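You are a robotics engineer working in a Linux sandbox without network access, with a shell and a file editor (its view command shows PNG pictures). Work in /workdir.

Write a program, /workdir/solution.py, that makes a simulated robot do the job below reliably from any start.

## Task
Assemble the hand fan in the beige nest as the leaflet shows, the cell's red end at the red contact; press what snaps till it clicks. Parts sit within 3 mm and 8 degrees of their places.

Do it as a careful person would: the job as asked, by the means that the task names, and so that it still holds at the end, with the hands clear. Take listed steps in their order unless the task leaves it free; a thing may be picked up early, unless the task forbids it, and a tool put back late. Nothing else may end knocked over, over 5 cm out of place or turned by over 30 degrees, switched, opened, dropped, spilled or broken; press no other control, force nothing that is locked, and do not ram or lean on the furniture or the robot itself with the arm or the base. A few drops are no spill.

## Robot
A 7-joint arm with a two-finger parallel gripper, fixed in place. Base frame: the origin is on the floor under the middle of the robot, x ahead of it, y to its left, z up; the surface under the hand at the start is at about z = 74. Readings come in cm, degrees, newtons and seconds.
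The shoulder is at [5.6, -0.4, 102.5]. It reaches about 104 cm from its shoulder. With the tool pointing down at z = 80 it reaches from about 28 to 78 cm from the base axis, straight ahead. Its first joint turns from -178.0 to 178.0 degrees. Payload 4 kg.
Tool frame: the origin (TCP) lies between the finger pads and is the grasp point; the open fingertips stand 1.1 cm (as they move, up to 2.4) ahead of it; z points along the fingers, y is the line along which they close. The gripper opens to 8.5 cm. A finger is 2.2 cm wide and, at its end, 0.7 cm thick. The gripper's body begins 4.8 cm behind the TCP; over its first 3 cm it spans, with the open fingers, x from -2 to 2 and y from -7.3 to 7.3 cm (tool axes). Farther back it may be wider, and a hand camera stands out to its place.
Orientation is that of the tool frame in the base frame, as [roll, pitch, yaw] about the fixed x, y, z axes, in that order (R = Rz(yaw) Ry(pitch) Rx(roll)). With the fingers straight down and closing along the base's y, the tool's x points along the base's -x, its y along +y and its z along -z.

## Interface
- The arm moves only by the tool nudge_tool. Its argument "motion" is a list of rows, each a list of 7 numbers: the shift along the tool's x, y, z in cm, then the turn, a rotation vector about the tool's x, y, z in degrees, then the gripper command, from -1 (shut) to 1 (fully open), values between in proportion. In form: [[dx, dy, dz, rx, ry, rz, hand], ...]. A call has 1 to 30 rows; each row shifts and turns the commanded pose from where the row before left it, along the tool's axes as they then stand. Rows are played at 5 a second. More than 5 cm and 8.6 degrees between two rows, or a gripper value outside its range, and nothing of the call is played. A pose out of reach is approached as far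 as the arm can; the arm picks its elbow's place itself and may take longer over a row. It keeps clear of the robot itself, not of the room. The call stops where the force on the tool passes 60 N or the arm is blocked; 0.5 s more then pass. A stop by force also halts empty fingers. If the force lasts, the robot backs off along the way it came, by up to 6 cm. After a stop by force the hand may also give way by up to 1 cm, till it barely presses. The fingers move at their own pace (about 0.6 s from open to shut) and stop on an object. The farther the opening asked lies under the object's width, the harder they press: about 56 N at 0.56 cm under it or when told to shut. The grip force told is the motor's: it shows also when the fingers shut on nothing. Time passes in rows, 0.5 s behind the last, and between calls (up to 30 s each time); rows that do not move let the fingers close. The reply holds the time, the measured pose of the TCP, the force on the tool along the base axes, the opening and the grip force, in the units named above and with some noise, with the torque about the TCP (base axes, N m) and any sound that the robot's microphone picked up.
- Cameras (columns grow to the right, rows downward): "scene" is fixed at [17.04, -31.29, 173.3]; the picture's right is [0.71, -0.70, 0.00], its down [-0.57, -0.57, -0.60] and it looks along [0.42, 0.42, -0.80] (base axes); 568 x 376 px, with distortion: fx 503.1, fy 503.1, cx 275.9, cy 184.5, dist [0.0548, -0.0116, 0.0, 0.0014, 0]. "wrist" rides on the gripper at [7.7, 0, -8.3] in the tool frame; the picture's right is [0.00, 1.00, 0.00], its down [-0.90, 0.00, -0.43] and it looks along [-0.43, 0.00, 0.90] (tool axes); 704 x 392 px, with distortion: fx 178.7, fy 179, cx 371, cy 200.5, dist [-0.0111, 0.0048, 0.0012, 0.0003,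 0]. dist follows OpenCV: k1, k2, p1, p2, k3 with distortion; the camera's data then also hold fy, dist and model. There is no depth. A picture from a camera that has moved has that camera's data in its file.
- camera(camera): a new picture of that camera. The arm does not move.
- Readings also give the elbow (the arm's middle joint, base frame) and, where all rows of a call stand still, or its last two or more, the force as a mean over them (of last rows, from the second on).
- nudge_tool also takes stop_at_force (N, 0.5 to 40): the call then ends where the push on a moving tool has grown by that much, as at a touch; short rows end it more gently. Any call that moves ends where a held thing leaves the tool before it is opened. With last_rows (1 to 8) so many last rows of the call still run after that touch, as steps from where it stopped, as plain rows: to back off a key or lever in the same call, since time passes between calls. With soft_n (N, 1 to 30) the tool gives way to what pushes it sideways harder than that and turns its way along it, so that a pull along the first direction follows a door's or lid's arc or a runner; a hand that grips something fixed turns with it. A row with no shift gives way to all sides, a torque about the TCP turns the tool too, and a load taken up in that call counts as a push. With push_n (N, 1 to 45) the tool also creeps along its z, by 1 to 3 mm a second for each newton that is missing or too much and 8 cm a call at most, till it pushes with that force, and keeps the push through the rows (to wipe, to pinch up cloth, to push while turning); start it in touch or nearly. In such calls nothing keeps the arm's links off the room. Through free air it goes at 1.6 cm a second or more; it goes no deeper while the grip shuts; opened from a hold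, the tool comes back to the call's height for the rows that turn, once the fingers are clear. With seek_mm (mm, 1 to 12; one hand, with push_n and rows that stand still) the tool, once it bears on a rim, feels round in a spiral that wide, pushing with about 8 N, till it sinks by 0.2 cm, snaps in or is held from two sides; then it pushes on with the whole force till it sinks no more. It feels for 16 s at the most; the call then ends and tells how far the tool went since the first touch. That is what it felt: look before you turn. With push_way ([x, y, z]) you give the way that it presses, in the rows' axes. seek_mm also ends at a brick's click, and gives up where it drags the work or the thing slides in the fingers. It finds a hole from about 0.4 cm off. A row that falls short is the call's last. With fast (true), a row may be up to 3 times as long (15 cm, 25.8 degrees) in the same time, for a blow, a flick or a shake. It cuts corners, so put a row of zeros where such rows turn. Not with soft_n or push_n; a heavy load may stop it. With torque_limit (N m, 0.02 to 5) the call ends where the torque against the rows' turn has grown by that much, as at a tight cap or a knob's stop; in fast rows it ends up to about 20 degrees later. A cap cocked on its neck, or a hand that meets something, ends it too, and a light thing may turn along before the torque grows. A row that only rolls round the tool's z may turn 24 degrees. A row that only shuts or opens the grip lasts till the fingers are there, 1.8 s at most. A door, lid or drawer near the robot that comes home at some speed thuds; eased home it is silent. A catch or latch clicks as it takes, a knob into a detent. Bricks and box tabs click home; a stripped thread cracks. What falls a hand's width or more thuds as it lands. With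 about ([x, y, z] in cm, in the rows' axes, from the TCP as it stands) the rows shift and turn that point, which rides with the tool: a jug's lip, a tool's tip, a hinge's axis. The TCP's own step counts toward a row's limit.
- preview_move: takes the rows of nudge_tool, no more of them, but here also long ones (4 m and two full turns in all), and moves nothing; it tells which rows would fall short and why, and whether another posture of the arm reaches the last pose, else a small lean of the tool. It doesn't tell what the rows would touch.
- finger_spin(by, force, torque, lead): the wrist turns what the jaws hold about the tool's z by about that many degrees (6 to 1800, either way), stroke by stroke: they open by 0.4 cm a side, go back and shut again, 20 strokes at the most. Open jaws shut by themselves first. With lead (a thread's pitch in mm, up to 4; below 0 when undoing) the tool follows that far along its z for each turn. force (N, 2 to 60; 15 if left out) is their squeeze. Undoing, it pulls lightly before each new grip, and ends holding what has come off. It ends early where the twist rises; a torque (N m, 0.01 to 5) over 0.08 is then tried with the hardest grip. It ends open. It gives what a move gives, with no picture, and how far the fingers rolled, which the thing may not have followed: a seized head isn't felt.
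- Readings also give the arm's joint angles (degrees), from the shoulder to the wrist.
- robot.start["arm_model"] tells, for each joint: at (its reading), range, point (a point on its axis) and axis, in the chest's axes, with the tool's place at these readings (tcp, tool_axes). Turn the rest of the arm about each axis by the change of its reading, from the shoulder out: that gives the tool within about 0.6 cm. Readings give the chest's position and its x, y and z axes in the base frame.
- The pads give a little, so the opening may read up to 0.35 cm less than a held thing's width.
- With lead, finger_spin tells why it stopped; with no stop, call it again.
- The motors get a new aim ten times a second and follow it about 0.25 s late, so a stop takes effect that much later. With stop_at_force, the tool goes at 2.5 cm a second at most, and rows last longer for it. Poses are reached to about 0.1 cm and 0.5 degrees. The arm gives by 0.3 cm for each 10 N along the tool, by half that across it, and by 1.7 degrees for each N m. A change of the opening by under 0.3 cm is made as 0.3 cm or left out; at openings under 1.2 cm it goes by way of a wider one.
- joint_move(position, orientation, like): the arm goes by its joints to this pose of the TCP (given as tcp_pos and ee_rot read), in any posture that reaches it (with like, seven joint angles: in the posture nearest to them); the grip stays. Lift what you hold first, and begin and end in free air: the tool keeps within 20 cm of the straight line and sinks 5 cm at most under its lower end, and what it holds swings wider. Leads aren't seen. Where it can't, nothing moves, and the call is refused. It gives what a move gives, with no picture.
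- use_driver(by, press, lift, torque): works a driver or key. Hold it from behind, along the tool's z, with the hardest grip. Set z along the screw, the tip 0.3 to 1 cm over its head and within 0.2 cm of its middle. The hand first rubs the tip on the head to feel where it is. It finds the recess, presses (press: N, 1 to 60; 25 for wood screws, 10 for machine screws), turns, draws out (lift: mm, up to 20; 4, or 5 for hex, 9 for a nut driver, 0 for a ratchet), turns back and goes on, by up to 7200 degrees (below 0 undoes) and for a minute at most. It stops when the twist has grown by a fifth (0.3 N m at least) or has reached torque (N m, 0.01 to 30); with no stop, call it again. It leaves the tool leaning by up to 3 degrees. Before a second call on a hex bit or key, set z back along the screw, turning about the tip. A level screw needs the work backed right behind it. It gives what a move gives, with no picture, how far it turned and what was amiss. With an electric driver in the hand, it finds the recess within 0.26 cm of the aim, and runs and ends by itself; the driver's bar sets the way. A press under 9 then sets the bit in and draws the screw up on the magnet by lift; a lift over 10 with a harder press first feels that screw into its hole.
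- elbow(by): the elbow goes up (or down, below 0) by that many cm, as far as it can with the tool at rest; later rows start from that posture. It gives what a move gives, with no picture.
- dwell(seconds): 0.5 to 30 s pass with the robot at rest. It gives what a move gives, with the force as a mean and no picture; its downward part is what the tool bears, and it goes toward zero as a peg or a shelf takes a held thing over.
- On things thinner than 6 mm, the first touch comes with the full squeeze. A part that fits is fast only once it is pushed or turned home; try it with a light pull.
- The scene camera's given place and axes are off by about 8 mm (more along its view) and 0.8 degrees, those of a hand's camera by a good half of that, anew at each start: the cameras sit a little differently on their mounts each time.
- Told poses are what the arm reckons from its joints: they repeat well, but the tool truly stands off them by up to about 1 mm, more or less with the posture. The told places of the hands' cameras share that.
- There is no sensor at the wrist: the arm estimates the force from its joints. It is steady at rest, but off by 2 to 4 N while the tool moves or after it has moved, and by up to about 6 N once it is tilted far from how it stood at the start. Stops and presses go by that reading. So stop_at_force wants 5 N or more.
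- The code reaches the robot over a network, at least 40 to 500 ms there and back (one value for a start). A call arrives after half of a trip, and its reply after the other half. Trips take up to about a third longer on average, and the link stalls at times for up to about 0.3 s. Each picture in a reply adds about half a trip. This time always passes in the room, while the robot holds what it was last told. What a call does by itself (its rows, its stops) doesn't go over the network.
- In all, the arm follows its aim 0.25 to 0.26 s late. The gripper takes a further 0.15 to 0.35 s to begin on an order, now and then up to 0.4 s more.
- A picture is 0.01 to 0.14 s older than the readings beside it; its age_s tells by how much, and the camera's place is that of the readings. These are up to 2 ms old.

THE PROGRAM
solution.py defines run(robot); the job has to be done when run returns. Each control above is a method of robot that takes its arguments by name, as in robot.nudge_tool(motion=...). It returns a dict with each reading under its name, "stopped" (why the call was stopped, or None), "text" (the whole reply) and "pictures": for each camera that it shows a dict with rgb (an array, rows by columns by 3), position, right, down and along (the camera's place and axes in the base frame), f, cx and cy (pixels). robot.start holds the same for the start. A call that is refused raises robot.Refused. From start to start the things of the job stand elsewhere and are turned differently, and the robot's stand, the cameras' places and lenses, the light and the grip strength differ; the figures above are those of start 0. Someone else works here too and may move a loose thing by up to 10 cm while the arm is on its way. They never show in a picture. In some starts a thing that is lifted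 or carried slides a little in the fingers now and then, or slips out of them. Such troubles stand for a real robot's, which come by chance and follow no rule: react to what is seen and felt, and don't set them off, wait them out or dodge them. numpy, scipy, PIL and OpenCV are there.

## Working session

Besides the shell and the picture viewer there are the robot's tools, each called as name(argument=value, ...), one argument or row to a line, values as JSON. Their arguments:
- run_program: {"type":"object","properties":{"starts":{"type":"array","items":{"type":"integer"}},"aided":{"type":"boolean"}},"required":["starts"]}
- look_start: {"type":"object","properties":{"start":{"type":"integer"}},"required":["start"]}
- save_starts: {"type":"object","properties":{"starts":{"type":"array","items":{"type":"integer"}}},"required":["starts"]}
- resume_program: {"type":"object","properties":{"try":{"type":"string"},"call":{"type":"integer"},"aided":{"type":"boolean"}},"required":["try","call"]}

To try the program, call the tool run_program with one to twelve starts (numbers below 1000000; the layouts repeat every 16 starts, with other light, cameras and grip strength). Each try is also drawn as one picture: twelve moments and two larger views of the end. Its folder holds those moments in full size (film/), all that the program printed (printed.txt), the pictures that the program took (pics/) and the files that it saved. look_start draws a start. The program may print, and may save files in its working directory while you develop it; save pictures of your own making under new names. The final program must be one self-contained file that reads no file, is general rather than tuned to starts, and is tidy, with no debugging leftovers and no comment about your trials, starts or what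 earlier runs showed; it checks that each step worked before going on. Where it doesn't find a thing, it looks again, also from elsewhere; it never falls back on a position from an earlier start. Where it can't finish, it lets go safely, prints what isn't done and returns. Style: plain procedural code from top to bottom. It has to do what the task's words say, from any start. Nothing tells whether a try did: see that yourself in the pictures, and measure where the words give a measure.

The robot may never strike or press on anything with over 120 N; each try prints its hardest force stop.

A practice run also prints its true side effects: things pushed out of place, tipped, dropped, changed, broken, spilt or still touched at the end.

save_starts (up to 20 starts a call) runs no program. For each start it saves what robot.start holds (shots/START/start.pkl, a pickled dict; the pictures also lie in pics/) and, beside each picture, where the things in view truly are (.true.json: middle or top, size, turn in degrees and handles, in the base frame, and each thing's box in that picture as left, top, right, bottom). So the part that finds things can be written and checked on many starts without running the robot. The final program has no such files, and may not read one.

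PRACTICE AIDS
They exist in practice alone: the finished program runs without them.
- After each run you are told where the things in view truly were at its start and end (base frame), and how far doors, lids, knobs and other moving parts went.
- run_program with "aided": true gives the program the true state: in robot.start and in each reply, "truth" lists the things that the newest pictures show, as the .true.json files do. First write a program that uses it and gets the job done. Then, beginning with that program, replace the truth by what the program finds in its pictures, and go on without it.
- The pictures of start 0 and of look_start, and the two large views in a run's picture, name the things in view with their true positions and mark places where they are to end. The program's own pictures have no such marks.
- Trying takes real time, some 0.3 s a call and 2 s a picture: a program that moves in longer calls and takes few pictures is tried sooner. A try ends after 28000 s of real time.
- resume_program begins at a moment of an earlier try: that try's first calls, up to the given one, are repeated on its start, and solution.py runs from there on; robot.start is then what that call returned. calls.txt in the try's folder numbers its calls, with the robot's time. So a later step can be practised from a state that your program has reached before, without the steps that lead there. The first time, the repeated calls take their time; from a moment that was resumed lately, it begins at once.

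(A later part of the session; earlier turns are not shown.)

```bash
cd /workdir && ls && wc -l src/*.py && cat mk.sh && cat dev/final.py && cat src/g_work.py
```

```text
__pycache__
dev
mk.sh
pics
runs
shots
solution.py
src
start0
tab.py
  190 src/a_geom.py
  192 src/b_parts.py
  102 src/c_vision.py
  126 src/d_arm.py
  196 src/e_find.py
  161 src/ee_fallen.py
  240 src/f_plan.py
  106 src/g_work.py
  306 src/h_handle.py
  192 src/i_fit.py
 1811 total
#!/bin/bash
# mk.sh [dev files...]: build solution.py
cd /workdir; cat src/*.py "$@" > solution.py; python3 -m py_compile solution.py
"""build the clean solution.py"""
import glob,re,py_compile
text=''.join(open(f).read() for f in sorted(glob.glob('/workdir/src/*.py')))
text=''.join(l for l in text.splitlines(True) if not re.match(r'\s*(log|state)\(',l))
text=re.sub(r'\n+(# -{20,} [^\n]*)\n',r'\n\n\n\1\n',text).rstrip()+'\n'
assert not re.search(r'\b(truth|describe|state)\(|[^.]\blog\(',text)
open('/workdir/solution.py','w').write(text); py_compile.compile('/workdir/solution.py',doraise=True); print(len(text.splitlines()),'lines')
# ---------------------------------------------------------------- looking round

STATIONS = [(38, 38, 20), (38, 60, 25), (30, 72, 35), (0, 60, 25), (-38, 64, 28), (-38, 38, 20), (0, 36, 15)]
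MORE_STATIONS = [(-60, 50, 20), (-20, 50, 20), (-25, 70, 35), (18, 48, 20), (55, 44, 30)]
NEST_VIEWS = [(0, 30, 17), (0, -5, 17), (80, 10, 24), (140, 0, 20), (-80, 10, 24), (-140, 0, 20)]


def camera_over(point, yaw, lean, distance, aside=0.2, across=0.0):
    """The tool's pose from which the camera sees a point at that distance, a little above the picture's middle."""
    tool = hand((0, 0, 0), yaw, lean * direction(yaw)[:2])
    camera = tool @ now["mount"]
    return pose(point - apply(camera, distance * unit(np.array([across, -aside, 1])))) @ tool


def station_pose(angle, radius, lean):
    """The tool's pose high above the table, at a bearing and a distance from the shoulder."""
    point = SHOULDER + radius * direction(angle)
    return hand((*point[:2], TABLE + 19), angle, lean * direction(angle)[:2])


def pictures_from(views):
    pictures = []
    for view in views:
        move(view)
        raise_elbow()
        pictures.append(snap())
    return pictures


def best_sighting(thing, pictures, middle, span):
    found = [seen for picture in pictures for seen in sightings(thing, picture, middle, span)]
    return max(found, key=lambda seen: seen["quality"], default={"quality": 0})


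def find_nest(pictures):
    """Find the nest and calibrate the camera on it; gives the pictures taken for that, or None."""
    seen = best_sighting(NEST, pictures, (55, 5), 30)
    if seen["quality"] < 0.05:
        return None
    now["nest"] = seen["place"]
    for _ in range(2):
        views = pictures_from(camera_over(now["nest"][:3, 3] + PLATE * UP, *view) for view in NEST_VIEWS)
        if calibrate(views):
            note(now["reply"])
            return views
    return None


def table_edge(pictures, way):
    """The point where the table ends, going one way from the nest."""
    middle = now["nest"][:3, 3] - (5, 0, 0)
    points = middle + np.arange(0, 90, 0.5)[:, None, None] * way + np.arange(-22, 23)[:, None] * np.cross(UP, way)
    values, seen = np.array([agreement(picture, points, 0) for picture in pictures]).swapaxes(0, 1)
    table = np.sum((values > 0.1) * seen, axis=(0, 2)) > 0.25 * seen.sum(axis=(0, 2))
    ends = [k for k in range(len(table)) if k > 40 and not table[k:k + 6].any()]
    return middle + 0.5 * min(ends, default=len(table)) * way


def leaflet_body():
    """The room that the leaflet and its stand take up, with a margin."""
    return joined([(LEAFLET["shape"], now["leaflet"])])["solids"][0] + (0, 0, 0, 1.0)


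def follow_leaflet(picture):
    """Notice if the leaflet has been moved."""
    shape, old = LEAFLET["shape"], now["leaflet"]
    if in_view(picture, apply(old, [(0, y, 0) for y in range(-21, 22, 3)])).mean() < 0.5:
        return
    shifts = [old @ flat(x, y, 0, yaw) for x, y in mesh(np.arange(-10, 10.1, 0.5), range(-10, 11)) for yaw in (-6, -3, 0, 3, 6)]
    places, _, colours = spots_of(shape, UPRIGHT)
    scores = likeness(*agreement(picture, np.array([apply(shift, places) for shift in shifts]), colours), colours)
    new = fit(shape, shifts[scores.argmax()], [picture], (1, 1, 0, 0, 0, 3), (8, 6, 4, 3))[0]
    before, after = (sighting(shape, UPRIGHT, 360, place, picture) for place in (old, new))
    return before["quality"], after["quality"], after["place"]


def survey():
    """Find the leaflet, the nest and the parts; tells whether the work can begin."""
    pictures, views = [], None
    for stations in (STATIONS[::1 if now["tool"][1, 3] > 0 else -1], MORE_STATIONS):
        pictures += pictures_from(station_pose(*station) for station in stations)
        leaflet = best_sighting(LEAFLET, pictures, (80, 5), 30)
        log("leaflet", leaflet["quality"])
        if leaflet["quality"] > 0.03:
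            now["leaflet"] = leaflet["place"]
            now["screens"] = [leaflet_body()]
            views = find_nest(pictures)
        if views:
            break
    else:
        return False
    for picture in pictures + views:
        place_picture(picture)
    shares = [fit(NEST["shape"], now["nest"] @ flat(0, 0, 0, turn), views, (0.01, 0.01, 0, 0, 0, 0), (1.2,))[1] for turn in (0, 180)]
    now["nest"] = now["nest"] @ flat(0, 0, 0, 180 * np.argmax(shares))
    now["housing"] = now["nest"] @ HOUSING_IN_NEST
    now["leaflet"] = fit(LEAFLET["shape"], now["leaflet"], pictures + views, (1, 1, 0, 0, 0, 2), (6, 4, 3, 2))[0]
    left, near, right = (table_edge(pictures + views, direction(angle)) for angle in (90, 180, 270))
    now["table"] = np.array([(0, 1, 0, left[1]), (-1, 0, 0, -near[0]), (0, -1, 0, -right[1])])
    now["screens"] = [leaflet_body(), np.array([(0, -1, 0, -left[1]), (0, 0, 1, 300)])]
    blocks = [model(block(rectangle(length + 0.4, width + 0.4, x, y), 0, PLATE + 1.3)) for x, y, length, width in NEST_BLOCKS]
    now["fixtures"] = now["screens"] + [bulk(body, now["nest"]) for body in [NEST_PLATE] + blocks]
    for picture in pictures + views[:2]:
        update(picture)
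    log("survey", True, shares, now["table"][:, 3], now["nest"][:3, 3], heading(now["nest"][:3, 0]), {k: round(v["quality"], 2) for k, v in now["things"].items()})
    return True
```

```bash
cd /workdir && cat src/h_handle.py
```

```text
# ---------------------------------------------------------------- taking and laying down

def slack_for(name, rest, shift, turn):
    return shift, shift, 0, 0, 0, turn if PARTS[name]["period"] or rest is None or not standing(rest) else 0


def remember(name, place, rest, exact=False):
    """Put a part on the map; it has no rest if it lies askew."""
    now["things"][name] = {"place": place, "rest": rest, "quality": 0.6, "fresh": False, "exact": exact,
                           "bulk": bulk(PARTS[name]["shape"], place), "middle": middle_of(name, place)}


def forget(name):
    if name in now["things"]:
        now["last seen"][name] = now["things"].pop(name)["middle"]


def free(tool, opening, name=None, room=0.5):
    return reachable(tool) and reachable(raised(tool, 6)) and clearance(tool, opening, obstacles(but=name)) > room


def retreat(height=3.0):
    for _ in range(3):
        if move(raised(now["tool"], height)):
            return


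def views_round(point, far):
    """Pictures of a place from three sides."""
    now["opening"], pictures = 8.5, []
    for leans, aside, across in ((range(10, 61, 5), 0.15, 0.45), ((35, 45, 55, -15, -8, 60), 0.25, 0), (range(10, 61, 5), 0.15, -0.45)):
        views = [camera_over(point, bearing(point), lean, far + more, aside, across) for more in (0, 5) for lean in leans]
        for view in views:
            if reachable(view) and clearance(view, 8.5, obstacles()) > 1:
                travel(view)
                pictures.append(without_the_known(snap()))
                break
    return pictures


def look_near(name, point):
    """Look for a part, however it may lie, round a point; gives the surest finding."""
    shape, findings, wide = PARTS[name]["shape"], [(0, None, None)], views_round(point, 23)
    for rough in search(name, wide, point, 15)[:4] if wide else []:
        if findings[-1][0] > 0.6 or rating(shape, rough, wide, surroundings()["solids"])[0] < 0.2:
            break
        close = views_round(middle_of(name, rough), 17 + size_of(shape) / 8)
        findings += [settled(name, place, close) for place in search(name, close, middle_of(name, rough), 3)[:1]] if close else []
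        log("look near", name, findings[-1][0], findings[-1][2] is None, describe(name, findings[-1][1]))
    return max(findings, key=lambda finding: finding[0])


def look_for(name):
    """Look for a part where it was last, then all over the table; tells whether it was found."""
    last = now["last seen"].get(name)
    best = (0, None, None) if last is None else look_near(name, np.r_[last[:2], TABLE + 1])
    sure = min(0.5 + 0.03 * len(now["missed"]), 0.6)
    if best[0] < sure:
        now["opening"] = 8.5
        for station in sorted(STATIONS + MORE_STATIONS, key=lambda station: abs(station[0] - bearing(now["tool"][:3, 3]))):
            travel(station_pose(*station))
            update(snap())
            log("look for", name, now["things"].get(name, {}).get("quality"))
            seen = now["things"].get(name)
            if seen and seen["quality"] > 0.4:
                if best[0] < 0.25 or norm(seen["middle"] - middle_of(name, best[1])) > 3:
                    return True
                sure = 0.25
                break
    points = [now["nest"][:3, 3] + (x, y, 1) for x, y in mesh((-14, 10), (0, -22, 22, -42, 42))]
    for point in sorted(points, key=lambda point: 0 if last is None else norm(point - last)):
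        if best[0] < sure:
            now["things"].pop(name, None)
            best = max(best, look_near(name, point), key=lambda finding: finding[0])
    if best[0] > 0.25:
        remember(name, *best[1:], exact=True)
    return name in now["things"]


def hover_pose(name, thing, grasp):
    """Above a grasp, and drawn back so that the camera looks straight down on a small part."""
    hover = raised(grasp["tool"], 6)
    offset = (thing["middle"] - (hover @ now["mount"])[:3, 3]) * (1, 1, 0)
    small = np.ptp(PARTS[name]["shape"]["edges"][:, 0]) < 7
    for share in ((1, 0.6, 0.3) if small else (0.3,)):
        tool = pose(share * offset) @ hover
        if reachable(tool) and clearance(tool, grasp["opening"], obstacles()) > 1:
            return tool
    return grasp["tool"] @ pose((-1, 0, -7))


def locate(name):
    """Hover over a part; if a fresh picture shows it where it was thought to be, gives the planned grasp."""
    thing = now["things"][name]
    grasp = plan_grasp(name, thing)
    if thing.pop("exact", False):
        return grasp
    if grasp:
        now["opening"] = grasp["opening"]
        travel(hover_pose(name, thing, grasp))
        update(snap(), 20)
    seen = now["things"].get(name)
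    log("seen", name, seen and (seen["fresh"], round(seen["quality"], 2), seen["middle"], seen["middle"] - thing["middle"]), truth(name, 0))
    if not (grasp and seen and seen["fresh"]):
        now["things"][name] = thing
        forget(name)
    elif norm(seen["middle"] - thing["middle"]) < 1.5:
        return plan_grasp(name, seen)
    return None


def comes_free(thing, before):
    """Lift a gripped part that lies at the housing a little; if the housing comes along, put both down again."""
    if min((distance(planes, thing["middle"]) for planes in now["built"]), default=9) > 2.5:
        return True
    start = now["tool"]
    move(raised(start, 1.2))
    shares = [fit(assembly(), now["housing"], [picture], (0.03, 0.03, 0, 0, 0, 0), (1.2,))[1] for picture in (before, snap())]
    log("!! comes free", *shares)
    if shares[1] < 0.7 * shares[0]:
        play(route([start], 0.3), stop_at_force=8)
    return shares[1] >= 0.7 * shares[0]


def take(name, grasp):
    """Close the fingers on a part and measure how it sits in them; tells whether they have it."""
    shape, thing = PARTS[name]["shape"], now["things"][name]
    now["opening"], now["clicked"] = grasp["opening"], False
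    travel(grasp["tool"] @ pose((0, 0, -3)))
    play(route([grasp["tool"]], 1), stop_at_force=8)
    miss = norm(now["tool"][:3, 3] - grasp["tool"][:3, 3])
    log("take", grasp.get("final"), grasp.get("room"), *yaw_and_lean(grasp["tool"]), "miss", miss)
    if miss < 0.3:
        set_opening(max(0, grasp["width"] - 0.55))
        picture = snap()
        place, share = fit(shape, thing["place"], [picture], slack_for(name, thing["rest"], 0.15, 3))
        log("gripped", now["width"], now["reply"]["grip_force"], share, ((inverse(picture["tool"]) @ place)[:3, 3] - (inverse(picture["tool"]) @ thing["place"])[:3, 3])[:2], (inverse(picture["tool"]) @ place)[:3, 3], turn_of(inverse(thing["place"]) @ place).round(1))
        askew = thing["rest"] is None
        if -0.3 < now["width"] - grasp["width"] < 0.17 and (comes_free(thing, picture) if askew else share > 0.25):
            now["missed"] = []
            now["held"] = {"name": name, "pose": inverse(picture["tool"]) @ (thing["place"] if askew else place),
                           "width": now["width"], "rest": grasp.get("rest", thing["rest"])}
            del now["things"][name]
            return True
        set_opening(grasp["opening"])
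    now["missed"].append(grasp["tool"])
    if len(now["missed"]) % 2 == 0:
        forget(name)
    retreat()
    return False


def end_view(place, length, end):
    """The tool's pose from which the camera looks at one end of a lying rod."""
    yaw = heading(end * place[:3, 2])
    tool = hand((0, 0, 0), yaw, -20 * direction(yaw)[:2])
    return pose(apply(place, (0, 0, length / 2)) + 2.6 * UP - 1.0 * direction(yaw) - apply(tool, (0, 0, 1.4))) @ tool


def righting_grasp(place, length, end=1):
    """The tool's pose that takes a lying part by its top, leaning so far that it can stand the part up."""
    yaw = heading(-end * place[:3, 2])
    tool = hand((0, 0, 0), yaw, 60 * direction(yaw)[:2])
    corner = apply(place, (0, 0, length / 2 + end * (length / 2 - 0.25)))
    corner[2] = TABLE + 0.15
    return pose(corner - apply(tool, (-1.1, 0, tip_length(1.3)))) @ tool


def can_right(name, place):
    length, width = PARTS[name]["shape"]["edges"][:, 2].max(), PARTS[name]["grips"][0][2]
    return all(free(righting_grasp(place, length, end), width + 1.2, name) and free(end_view(place, length, end), 4, name)
               for end in (1, -1))


def workable(name, place, rest):
    """Whether the next step is possible with a part that lies so."""
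    if min(abs(rest[2, 2] - plain[2, 2]) for plain, _ in PARTS[name]["rests"]) > 0.1:
        rescue = plan_rescue(name, place)
        return bool(rescue) and rescue["left"] < 5
    if not standing(rest):
        return can_right(name, place)
    grip = PARTS[name]["grips"][0]
    yaws = [bearing(place[:3, 3])] if PARTS[name]["period"] in (0, 72) else heading(place[:3, 0]) + np.array([0, 180])
    return any(free(grasp_pose(place, grip, yaw), grip[2] + 3, name) for yaw in yaws)


def clear_of_all(name, place, room):
    points = apply(place, PARTS[name]["shape"]["edges"][::3, :3])
    return min(distance(planes[:-1], points).min() for planes in obstacles(but=name)) > room


def free_spot(name, rest):
    """The nearest place on the table where the held part can be laid so and then worked with."""
    held, here = now["held"]["pose"], now["tool"][:3, 3]
    middle = middle_of(name, rest) * (1, 1, 0)
    spots = [np.r_[(SHOULDER + radius * direction(angle))[:2], TABLE] for radius in range(38, 64, 3) for angle in range(-56, 57, 4)]
    spots = [spot for spot in spots if 36 < spot[0] and distance(now["table"], spot) < -12]
    spots = [spot for spot in spots if min(distance(planes[:-1], spot) for planes in obstacles()) > 4]
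    for choosy in (True, False):
        for spot in sorted(spots, key=lambda spot: norm(spot - here)):
            ahead = bearing(spot) - yaw_and_lean(rest @ inverse(held))[0]
            for turn in (0, 30, -30, 60, -60, 90, -90, 120, -120):
                place = flat(*spot, ahead + turn) @ pose(-middle) @ rest
                if clear_of_all(name, place, 2.5) and free(place @ inverse(held), now["width"] + 1.2, room=0.5 * choosy):
                    if not choosy or workable(name, place, rest):
                        return place
    return flat(*spots[0], bearing(spots[0]) - yaw_and_lean(rest @ inverse(held))[0]) @ pose(-middle) @ rest


def let_go(gap):
    now["held"] = None
    set_opening(now["width"] + gap)
    retreat()


def lay(name, rest):
    """Put the held part down on a free spot, lying that way."""
    for _ in range(3):
        place = free_spot(name, rest)
        tool = place @ inverse(now["held"]["pose"])
        log("lay at", place[:3, 3], *yaw_and_lean(tool))
        travel(raised(tool, 3.5))
        if now["held"]:
            update(snap(), 12)
        if not now["held"] or clear_of_all(name, place, 1.5):
            break
    for force in (5, 7):
        if now["held"] and now["tool"][2, 3] > tool[2, 3] + 0.4:
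            play(route([raised(tool, -1)], 0.4), stop_at_force=force)
            log("laid", (now["tool"][:3, 3] - tool[:3, 3]).round(2))
    if now["held"]:
        let_go(1.2)
        remember(name, place, rest)


def bore_darkness(name, picture, place, end):
    """How much darker than all around it the darkest pit in a rod's end is."""
    face = place @ pose((0, 0, PARTS[name]["shape"]["edges"][:, 2].max() * (end > 0)))
    steps = np.linspace(-0.3, 0.3, 13)
    points = np.array(mesh(steps, steps))[:, None] + np.vstack([(0, 0), ring(0.33, 12)])
    light = sample(picture["image"][..., 0], project(picture, apply(face, points @ np.eye(3)[:2])), cv2.INTER_CUBIC) + 5
    return np.max(1 - light[:, 0] / np.percentile(light[:, 1:], 15, axis=1))


def stand_up(name):
    """Find the open end of a lying rod, take the rod by the other one and stand it on the table."""
    thing, shape = now["things"][name], PARTS[name]["shape"]
    length, width = shape["edges"][:, 2].max(), PARTS[name]["grips"][0][2]
    now["opening"], views = 4, {}
    for end in (1, -1):
        travel(end_view(thing["place"], length, end))
        views[end] = snap()
    place, share = fit(shape, thing["place"], list(views.values()), (0.2, 0.2, 0, 0, 0, 5))
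    darkness = {end: bore_darkness(name, views[end], place, end) for end in views}
    log("bore", share, darkness, place[:3, 3] - thing["place"][:3, 3], heading(place[:3, 2]))
    if darkness[1] > darkness[-1]:
        place = place @ pose((0, 0, length), (180, 0, 0))
    thing["place"] = place
    if share > 0.4 and take(name, {"tool": righting_grasp(place, length), "width": width, "opening": width + 1.2}):
        lay(name, UPRIGHT)


def drag(name):
    """Draw a part that the fingers cannot get round a little way into the open."""
    plan = plan_drag(name, now["things"][name]["place"])
    log("!! drag", plan and plan[1])
    if plan:
        tool, shift = plan
        travel(raised(tool, 4))
        set_opening(0)
        play(route([raised(tool, 1), raised(tool, -0.6)], 0.4), stop_at_force=5)
        play(route([pose(shift) @ now["tool"]], 0.3), push_n=5, soft_n=12)
        retreat()


def fetch(name):
    """One step towards holding a part upright, in the grip that it is fitted with; tells whether it is held so."""
    thing = now["things"][name]
    if thing["rest"] is None:
        grasp = plan_rescue(name, thing["place"])
        log("rescue", grasp and {k: round(float(grasp[k]), 2) for k in ("cost", "width", "opening", "left", "room")})
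        if not grasp or len(now["missed"]) % 4 == 3:
            now["missed"].append(thing["place"])
            drag(name)
        elif take(name, grasp):
            lay(name, grasp["rest"])
            if name in now["things"] and grasp["left"] < 5:
                remember(name, levelled(name, now["things"][name]["place"]), PARTS[name]["rests"][-1][0])
                return False
        forget(name)
        return False
    grasp = locate(name)
    if not grasp:
        return False
    thing = now["things"][name]
    if grasp["room"] < 0 or len(now["missed"]) > 3:
        thing["rest"] = None
    elif not standing(thing["rest"]) and can_right(name, thing["place"]):
        stand_up(name)
    elif take(name, grasp):
        if grasp["final"]:
            return True
        lay(name, thing["rest"])
    return False
```

```bash
cd /workdir && cat src/i_fit.py src/ee_fallen.py
```

```text
# ---------------------------------------------------------------- fitting

AIMS = [(0, 0), (0, -0.08), (0, 0.08), (0, 0), (0.09, 0), (-0.09, 0)]  # where to aim, in turn, if a part does not go in


def assembly():
    return joined([(PARTS[name]["shape"], place) for name, place in now["fitted"].items()])


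def seat_pose(name):
    """The tool's pose in which the held part is in its seat, with the camera towards the ring where there is a choice."""
    part, held = PARTS[name], now["held"]["pose"]
    seat = now["housing"] @ part["seat"]
    off = heading((seat @ inverse(held))[:3, 0]) - heading(seat[:3, 0]) - 180
    turn = min(range(0, 360, part["period"] if part["period"] >= 180 else 1), key=lambda turn: abs(wrap(off + turn)))
    return seat @ flat(0, 0, 0, turn) @ inverse(held)


def measure(name):
    """Tells whether a picture shows the held part still in its place in the fingers; it refines that place."""
    picture = snap()
    expected = picture["tool"] @ now["held"]["pose"]
    place, share = fit(PARTS[name]["shape"], expected, [picture], slack_for(name, UPRIGHT, 0.15, 2), others=[(assembly()["solids"], now["housing"])])
    log("  held", share, (inverse(picture["tool"]) @ place)[:2, 3] - now["held"]["pose"][:2, 3], turn_of(place @ inverse(expected))[2], "err", (inverse(now["housing"] @ PARTS[name]["seat"]) @ place)[:3, 3].round(2), truth(name, 1))
    shift = place[:3, 3] - expected[:3, 3]
    if share < 0.3 or norm(shift) > 0.22:
        return False
    now["held"]["pose"] = inverse(picture["tool"]) @ pose(shift / 2) @ expected
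    return True


def push(force):
    """Bear down with a force. The arm gives outwards under load, so the push leans a little towards its base."""
    way = unit(-UP - 0.25 * direction(bearing(now["tool"][:3, 3]))) @ now["tool"][:3, :3]
    return play([], rest=6, push_n=force, push_way=list(map(float, way)))


def insert(name):
    """Lower the held part into its seat and let go; if it does not go in, lay it down to be looked at afresh."""
    part = PARTS[name]
    x, y, _ = apply(inverse(now["housing"] @ part["seat"]), (now["tool"] @ now["held"]["pose"])[:3, 3])
    if now["fitted"] and abs(x) > 1.5 * abs(y):
        travel(pose(np.sign(y) * 9 * now["housing"][:3, 1]) @ raised(seat_pose(name), part["drop"] + 0.6))
    for _ in range(3 if now["held"] else 0):
        travel(raised(seat_pose(name), part["drop"] + 0.6))
        if not now["held"] or not measure(name):
            break
        seat = pose(now["housing"][:3, :2] @ AIMS[now["attempts"] % len(AIMS)]) @ seat_pose(name)
        now["attempts"] += 1
        move(raised(seat, part["drop"] + 0.2))
        if now["held"]:
            play(route([raised(seat, part["hold off"] or -0.4)], 0.25), stop_at_force=6)
            state("touch")
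        limit = seat[2, 3] + part["hold off"] + 0.12 * part["snaps"] + 0.15
        if now["held"] and now["tool"][2, 3] > limit:
            push(10)
            state("!! nudged")
        if not now["held"]:
            break
        if now["tool"][2, 3] < limit:
            turn = heading((inverse(now["housing"]) @ now["tool"] @ now["held"]["pose"])[:3, 0])
            let_go(0.45)
            remember(name, now["housing"] @ part["seat"] @ flat(0, 0, 0, turn), None)
            return
        move(raised(seat, part["drop"] + 0.6))
    if now["held"]:
        lay(name, UPRIGHT)
        forget(name)


def seated(name, place):
    """Whether a part at this pose is in its seat, or just short of it. A round one looks much alike either way up."""
    period, off = PARTS[name]["period"], inverse(now["housing"] @ PARTS[name]["seat"]) @ place
    shift = middle_of(name, off) - middle_of(name, UPRIGHT)
    straight = period < 180 or abs(wrap(heading(off[:3, 0]), period)) < 8
    return straight and (off[2, 2] if period else abs(off[2, 2])) > 0.98 and norm(shift[:2]) < 0.3 and abs(shift[2]) < 0.45


def press(name):
    """Press a part home with the fingertips, till it clicks if it snaps; tells whether it is home.

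    The height at which a part clicks is the gauge for the next ones."""
    part = PARTS[name]
    x, height, opening = part["press"]
    point = apply(now["housing"] @ part["seat"], (x, 0, height + tip_length(opening) + now["gauge"]))
    home = hand(point, heading(-now["housing"][:3, 0]))
    travel(raised(home, 3))
    set_opening(opening)
    move(raised(home, 1.2))
    for force in (6, 8):
        if now["tool"][2, 3] > point[2] + 0.45:
            play(route([raised(home, -0.4)], 0.25), stop_at_force=force)
    first = now["tool"][2, 3] - point[2]
    if first < 0.45:
        for force in (10, 18, 26, 34, 40, 45):
            push(force)
            if now["clicked"] or not part["snaps"]:
                break
        else:
            play(route([raised(now["tool"], -0.3)], 0.1), rest=4)
    proud = now["tool"][2, 3] - point[2]
    log("pressed", first, proud, force, now["reply"]["contact_force"], now["clicked"], now["gauge"])
    retreat(3.5)
    if now["clicked"] and abs(proud) < 0.4:
        now["gauge"] += 0.7 * proud
        return True
    return -0.25 < proud < (0.05 if part["snaps"] else 0.22)


def centred(housing, picture, parts):
    """The housing's pose, set sideways by the change of tint along its outline; both sides count alike."""
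    start = now["nest"] @ HOUSING_IN_NEST
    start = start @ pose(((inverse(start) @ housing)[0, 3], 0, 0))
    head, top = 3.82 if "grille" in parts else 2.63, 2.64 if "cover" in parts else 1.02
    outlines = [loop(circle(5), head, 0.3), line((6, -2, top), (18.3, -2, top)) + line((18.3, 2, top), (6, 2, top))]
    tints = {**picture, "image": 900 * picture["image"] / (picture["image"].sum(axis=2, keepdims=True) + 30)}
    samples = [visible_edges(model(outline), start, picture) for outline in outlines]
    edges = [find_edges(tints, pixels, normals, 3.5) for _, pixels, normals in samples]

    def misses(values):
        rows = [values / (0.3, 1.5, 2, 2)]
        for swell, (points, pixels, normals), (offsets, strengths) in zip(values[2:], samples, edges):
            moved = project(picture, apply(start @ flat(0, values[0], 0, values[1]), points))
            rows.append(np.clip(strengths / 15, 0, 1) ** 2 * (np.sum((moved - pixels) * normals, axis=1) + swell - offsets))
        return np.concatenate(rows)

    y, yaw = least_squares(misses, np.zeros(4), loss="soft_l1", f_scale=0.3).x[:2]
    return start @ flat(0, y, 0, yaw)


def inspect(name, expected):
    """Look at a part in its seat; gives its place in the housing, if it is there and the housing still lies in the nest."""
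    shape, now["opening"] = PARTS[name]["shape"], 5
    travel(camera_over(middle_of(name, expected), yaw_and_lean(now["tool"])[0], 0, 17, 0.1))
    picture = snap()
    place, share = fit(shape, expected, [picture], slack_for(name, UPRIGHT, 0.2, 3), others=[(assembly()["solids"], now["housing"])])
    housing = place
    if now["fitted"]:
        housing = fit(assembly(), now["housing"], [picture], (0.1, 0.1, 0, 0, 0, 0.5), (3, 2, 1.5, 1.2), [(shape["solids"], place)])[0]
    if norm((inverse(now["nest"] @ HOUSING_IN_NEST) @ housing)[:3, 3]) < 0.4:
        housing = centred(housing, picture, [*now["fitted"], name])
    off = inverse(now["nest"] @ HOUSING_IN_NEST) @ housing
    log("SEATED", name, share, 0, ((inverse(housing) @ place)[:3, 3] - PARTS[name]["seat"][:3, 3])[:2], wrap(heading((inverse(housing) @ place)[:3, 0]), 180), "housing", off[:2, 3], heading(off[:3, 0]), truth(name, 1))
    if share < 0.35 or norm(off[:3, 3]) > 0.3:
        return None
    now["housing"] = housing
    if not now["fitted"]:
        place = housing
    return inverse(housing) @ place if seated(name, place) else None


def install(name):
    """Fetch a part, fit it, press it home and check it; tells whether that is done."""
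    part, presses = PARTS[name], 0
    now.update(missed=[], attempts=0)
    for _ in range(24):
        if name not in now["things"] and not look_for(name):
            return False
        place = now["things"][name]["place"]
        if presses < 2 and seated(name, place):
            presses += 1
            forget(name)
            seat = part["seat"] @ flat(0, 0, 0, heading((inverse(now["housing"]) @ place)[:3, 0]))
            if part["press"] and not press(name):
                continue
            place = inspect(name, now["housing"] @ seat)
            if place is None and presses == 2 and now["clicked"]:
                place = seat
            if place is not None:
                now["loose"].remove(name)
                now["fitted"][name] = place
                now["built"] += [bulk(body, now["housing"] @ place) for body in (HOUSING_BODIES if name == "housing" else [part["shape"]])]
                return True
        elif fetch(name):
            presses = 0
            insert(name)
    return False


def run(robot):
    wake(robot)
    try:
        if survey():
            for name in PARTS:
                if not install(name):
                    break
    except robot.Refused as refusal:
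        print("The robot refused a move:", refusal)
    if now["held"]:
        lay(now["held"]["name"], now["held"]["rest"])
    retreat(10)
    print("Not fitted: " + ", ".join(now["loose"]) if now["loose"] else "The fan is assembled.")
# ---------------------------------------------------------------- finding a part that has fallen

def size_of(shape):
    return norm(np.ptp(shape["edges"][:, :3], axis=0))


def surroundings():
    """The nest and what has been fitted, as one model."""
    return joined([(NEST["shape"], now["nest"])] + [(PARTS[name]["shape"], now["housing"] @ place) for name, place in now["fitted"].items()])


def without_the_known(picture):
    """Blank out the leaflet, the wall, the floor, the other loose parts and the bare plate of the nest."""
    shape, eye = picture["clear"].shape, picture["pose"][:3, 3]
    v, u = np.indices(shape).reshape(2, -1)
    rays = np.c_[(u - picture["cx"]) / picture["f"], (v - picture["cy"]) / picture["fy"], np.ones(len(u))] @ picture["pose"][:3, :3].T
    points = eye + rays * (TABLE + 0.1 - eye[2]) / np.minimum(rays[:, 2:], -0.05)
    picture["clear"].flat[hidden(now["screens"], eye, points) | (distance(now["table"], points) > 3)] = 0
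    maps, logs = colour_maps(picture), np.log(picture["image"] + 12)
    plate = hidden(joined([(NEST_PLATE, now["nest"])])["solids"], eye, points).reshape(shape)
    bare = plate & (picture["clear"] > 0) & (maps[list(COLOURS).index("beige")] > 128)
    if bare.sum() > 200:
        tints = logs[..., ::2] - logs[..., 1:2]
        maps[:, plate & (norm(tints - np.median(tints[bare], axis=0)) < 0.045)] = 0
    others = np.zeros(shape, np.uint8)
    for name, thing in now["things"].items():
        pixels = project(picture, apply(thing["place"], PARTS[name]["shape"]["edges"][:, :3]))
        if pixels.min() > -999 and name != "housing":
            cv2.fillConvexPoly(others, cv2.convexHull(np.round(pixels).astype(np.int32)), 1)
    maps[:, cv2.dilate(others, np.ones((5, 5), np.uint8)) > 0] //= 3
    return picture


def attitudes(part):
    """The ways that a fallen part may be turned: a small one can lie on any side, a large one only leans."""
    size = size_of(part["shape"])
    step = np.clip(110 / size, 8, 30) if size > 5 else 30
    tilts = [np.zeros(3)] + [count * step * axis for count in range(-5, 7) for axis in np.eye(3)[:2] if count and (size < 5 or abs(count) < 4)]
    return [flat(0, 0, 0, yaw) @ pose(turn=tilt) for tilt in tilts for yaw in np.arange(0, part["period"] or 90, 0.7 * step)]


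def guesses_in_space(part, pictures, point, span):
    """Poses near a point at which the pictures agree on the part's colours; the likeliest first."""
    shape, size = part["shape"], size_of(part["shape"])
    step = 0.2 if size < 5 else 0.35
    low, reach = np.r_[point[:2] - span - size, TABLE], np.r_[2 * (span + size), 2 * (span + size), 7.5]
    counts = (reach / step).astype(int)
    grid = low + step * np.moveaxis(np.indices(counts), 0, 3)
    own = np.unique(shape["spots"][:, 6].astype(int))
    values, seen = zip(*(agreement(picture, grid, own[:, None, None, None]) for picture in pictures))
    volume = np.zeros((len(COLOURS), *counts), np.float32)
    volume[own] = (np.sum(np.array(values) * np.array(seen)[:, None], axis=0) / np.maximum(np.sum(seen, axis=0), min(2, len(pictures)))) ** 2
    volume[0] = 1 - volume.max(axis=0)
    taken = [thing["bulk"] for thing in now["things"].values()] + now["screens"] + surroundings()["solids"]
    anchors = {}
    for colour in own:
        cells = np.argwhere(volume[colour] > 0.3)
        cells = cells[norm(low[:2] + step * cells[:, :2] - point[:2]) < span + size / 2]
        for planes in taken:
            cells = cells[distance(planes, low + step * cells) > 0.1]
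        anchors[colour] = cells[np.argsort(-volume[colour][tuple(cells.T)])[:6000]]
    found = []
    for attitude in attitudes(part):
        places, normals, colours = spots_of(shape, attitude)
        heights = apply(attitude, shape["edges"][:, :3])[:, 2]
        places[colours == 0, 2] = heights.mean()
        places, colours = places[normals[:, 2] > 0.45], colours[normals[:, 2] > 0.45]
        if colours[0] and len(anchors[colours[0]]):
            cells = np.clip(anchors[colours[0]][:, None] + np.round((places - places[0]) / step).astype(int), 0, counts - 1)
            scores = likeness(volume[colours, cells[..., 0], cells[..., 1], cells[..., 2]], True, colours)
            foot = step * cells[:, 0, 2] - places[0, 2] + heights.min()
            scores *= np.where(np.minimum(np.abs(foot), np.abs(foot - PLATE)) < 0.1 + step, 1, 0.7 * (foot > 0))
            for _ in range(2):
                best = cells[scores.argmax(), 0]
                found.append((scores.max(), pose(low + step * best - places[0]) @ attitude))
                scores[norm(cells[:, 0] - best) * step < 1.5] = 0
    return [place for _, place in sorted(found, key=lambda guess: -guess[0])]


def rating(shape, place, pictures, solids):
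    """How well a pose agrees with the edges and colours in all pictures, and how many edges speak for it.

    A pose on the nest counts for less, since much there looks like a small part."""
    hits, values, colours = [], [], []
    spots = joined([(shape, place)])["spots"]
    for picture in pictures:
        eye = picture["pose"][:3, 3]
        offsets, strengths = find_edges(picture, *visible_edges(shape, place, picture, [(solids, UPRIGHT)])[1:], 1.2)
        hits.extend((np.abs(offsets) < 0.8) & (strengths > 6))
        shown = spots[(np.sum(spots[:, 3:6] * unit(eye - spots[:, :3]), axis=1) > 0.3) & (spots[:, 5] > 0.3)]
        value, seen = agreement(picture, shown[:, :3], shown[:, 6].astype(int))
        values.extend(value[seen])
        colours.extend(shown[seen, 6])
    if len(hits) < 20 or not values:
        return 0, 0
    own = np.array([np.mean(np.array(values)[np.array(colours) == colour]) for colour in set(colours)])
    tint = np.prod(0.1 + 0.9 * own) ** (0.5 / len(own)) * min(1, 0.4 + 1.5 * own.min())
    points = apply(place, shape["edges"][:, :3])
    plate = bulk(NEST_PLATE, now["nest"])
    sunk = max(TABLE - points[:, 2].min(), -distance(plate, points).min())
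    buried = min(distance(planes, points.mean(axis=0)) for planes in solids) < -0.3
    gap = min([points[:, 2].min() - TABLE] + [distance(planes, points[::3]).min() for planes in solids])
    quality = np.mean(hits) * tint * np.clip(1.6 - 3 * sunk, 0, 1) * np.clip(1.5 - gap, 0.6, 1) * (not buried)
    doubt = 0.85 if distance(plate[:-1], points.mean(axis=0)) < 0 else 1
    return quality * doubt, quality * doubt ** 2.5 * sum(hits) ** 0.3


def varied(places, centre, quota):
    """The poses in their order, but only so many for any one spot."""
    kept, middles = [], np.zeros((0, 3))
    for place in places:
        if np.sum(norm(middles - apply(place, centre)) < 2.5) < quota:
            kept.append(place)
            middles = np.vstack([middles, apply(place, centre)])
    return kept


def search(name, pictures, point, span):
    """The likeliest poses of a part that may lie anyhow near a point."""
    shape, solids = PARTS[name]["shape"], surroundings()["solids"]
    centre = shape["edges"][:, :3].mean(axis=0)
    places = guesses_in_space(PARTS[name], pictures, point, span)
    for quota, count, reaches, others in ((70, 180, (5, 3), []), (10, 24, (4, 3, 2, 1.5, 1.2), [(solids, UPRIGHT)])):
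        places = [fit(shape, place, pictures, (0.5, 0.5, 0.5, 15, 15, 15), reaches, others, pose(apply(place, centre)))[0]
                  for place in varied(places, centre, quota)[:count]]
        places.sort(key=lambda place: -rating(shape, place, pictures, solids)[1])
    return varied(places, centre, 1)


def polished(shape, place, pictures, solids):
    """The best of the fits that start from tilts round a found pose."""
    for tilt in (10, 5):
        middle = pose(apply(place, shape["edges"][:, :3].mean(axis=0)))
        starts = [middle @ pose(turn=tilt * direction(angle)) @ inverse(middle) @ place for angle in range(0, 360, 45)]
        places = [fit(shape, start, pictures, (0.5, 0.5, 0.5, 5, 5, 5), (6, 4, 3, 2, 1.2), [(solids, UPRIGHT)], middle)[0] for start in starts]
        place = max([place] + places, key=lambda one: rating(shape, one, pictures, solids)[1])
    return place


def levelled(name, place):
    """The nearest pose in which a part lies plainly on the table."""
    rest = PARTS[name]["rests"][-1][0]
    level = flat(0, 0, TABLE, heading(place[:3, 0 if standing(rest) else 2])) @ rest
    return pose((middle_of(name, place) - middle_of(name, level)) * (1, 1, 0)) @ level


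def settled(name, place, pictures):
    """How sure a found pose is, the pose, and the way the part rests if it lies plainly on the table."""
    shape, rest, solids = PARTS[name]["shape"], PARTS[name]["rests"][-1][0], surroundings()["solids"]
    place = polished(shape, place, pictures, solids)
    level = fit(shape, levelled(name, place), pictures, (0.3, 0.3, 0, 0, 0, 5), (3, 2, 1.5, 1.2), [(solids, UPRIGHT)])[0]
    (quality, score), (level_quality, level_score) = (rating(shape, one, pictures, solids) for one in (place, level))
    if name == "cell":
        place = max((place @ pose(0.9 * UP, (roll, 0, 0)) @ pose(-0.9 * UP) for roll in range(-90, 91, 2)), key=lambda one: one[2, 2])
    tilt = abs(np.diff(np.degrees(np.arccos(np.clip((level[2, 2], place[2, 2]), -1, 1))))[0])
    apart = norm(middle_of(name, place) - middle_of(name, level))
    if (tilt < 20 and level_score > (0.72 if clear_of_all(name, level, 0.3) else 0.9) * score) or (tilt < 4 and apart < 0.2):
        return max(quality, level_quality), level, rest
    return quality, place, None
```

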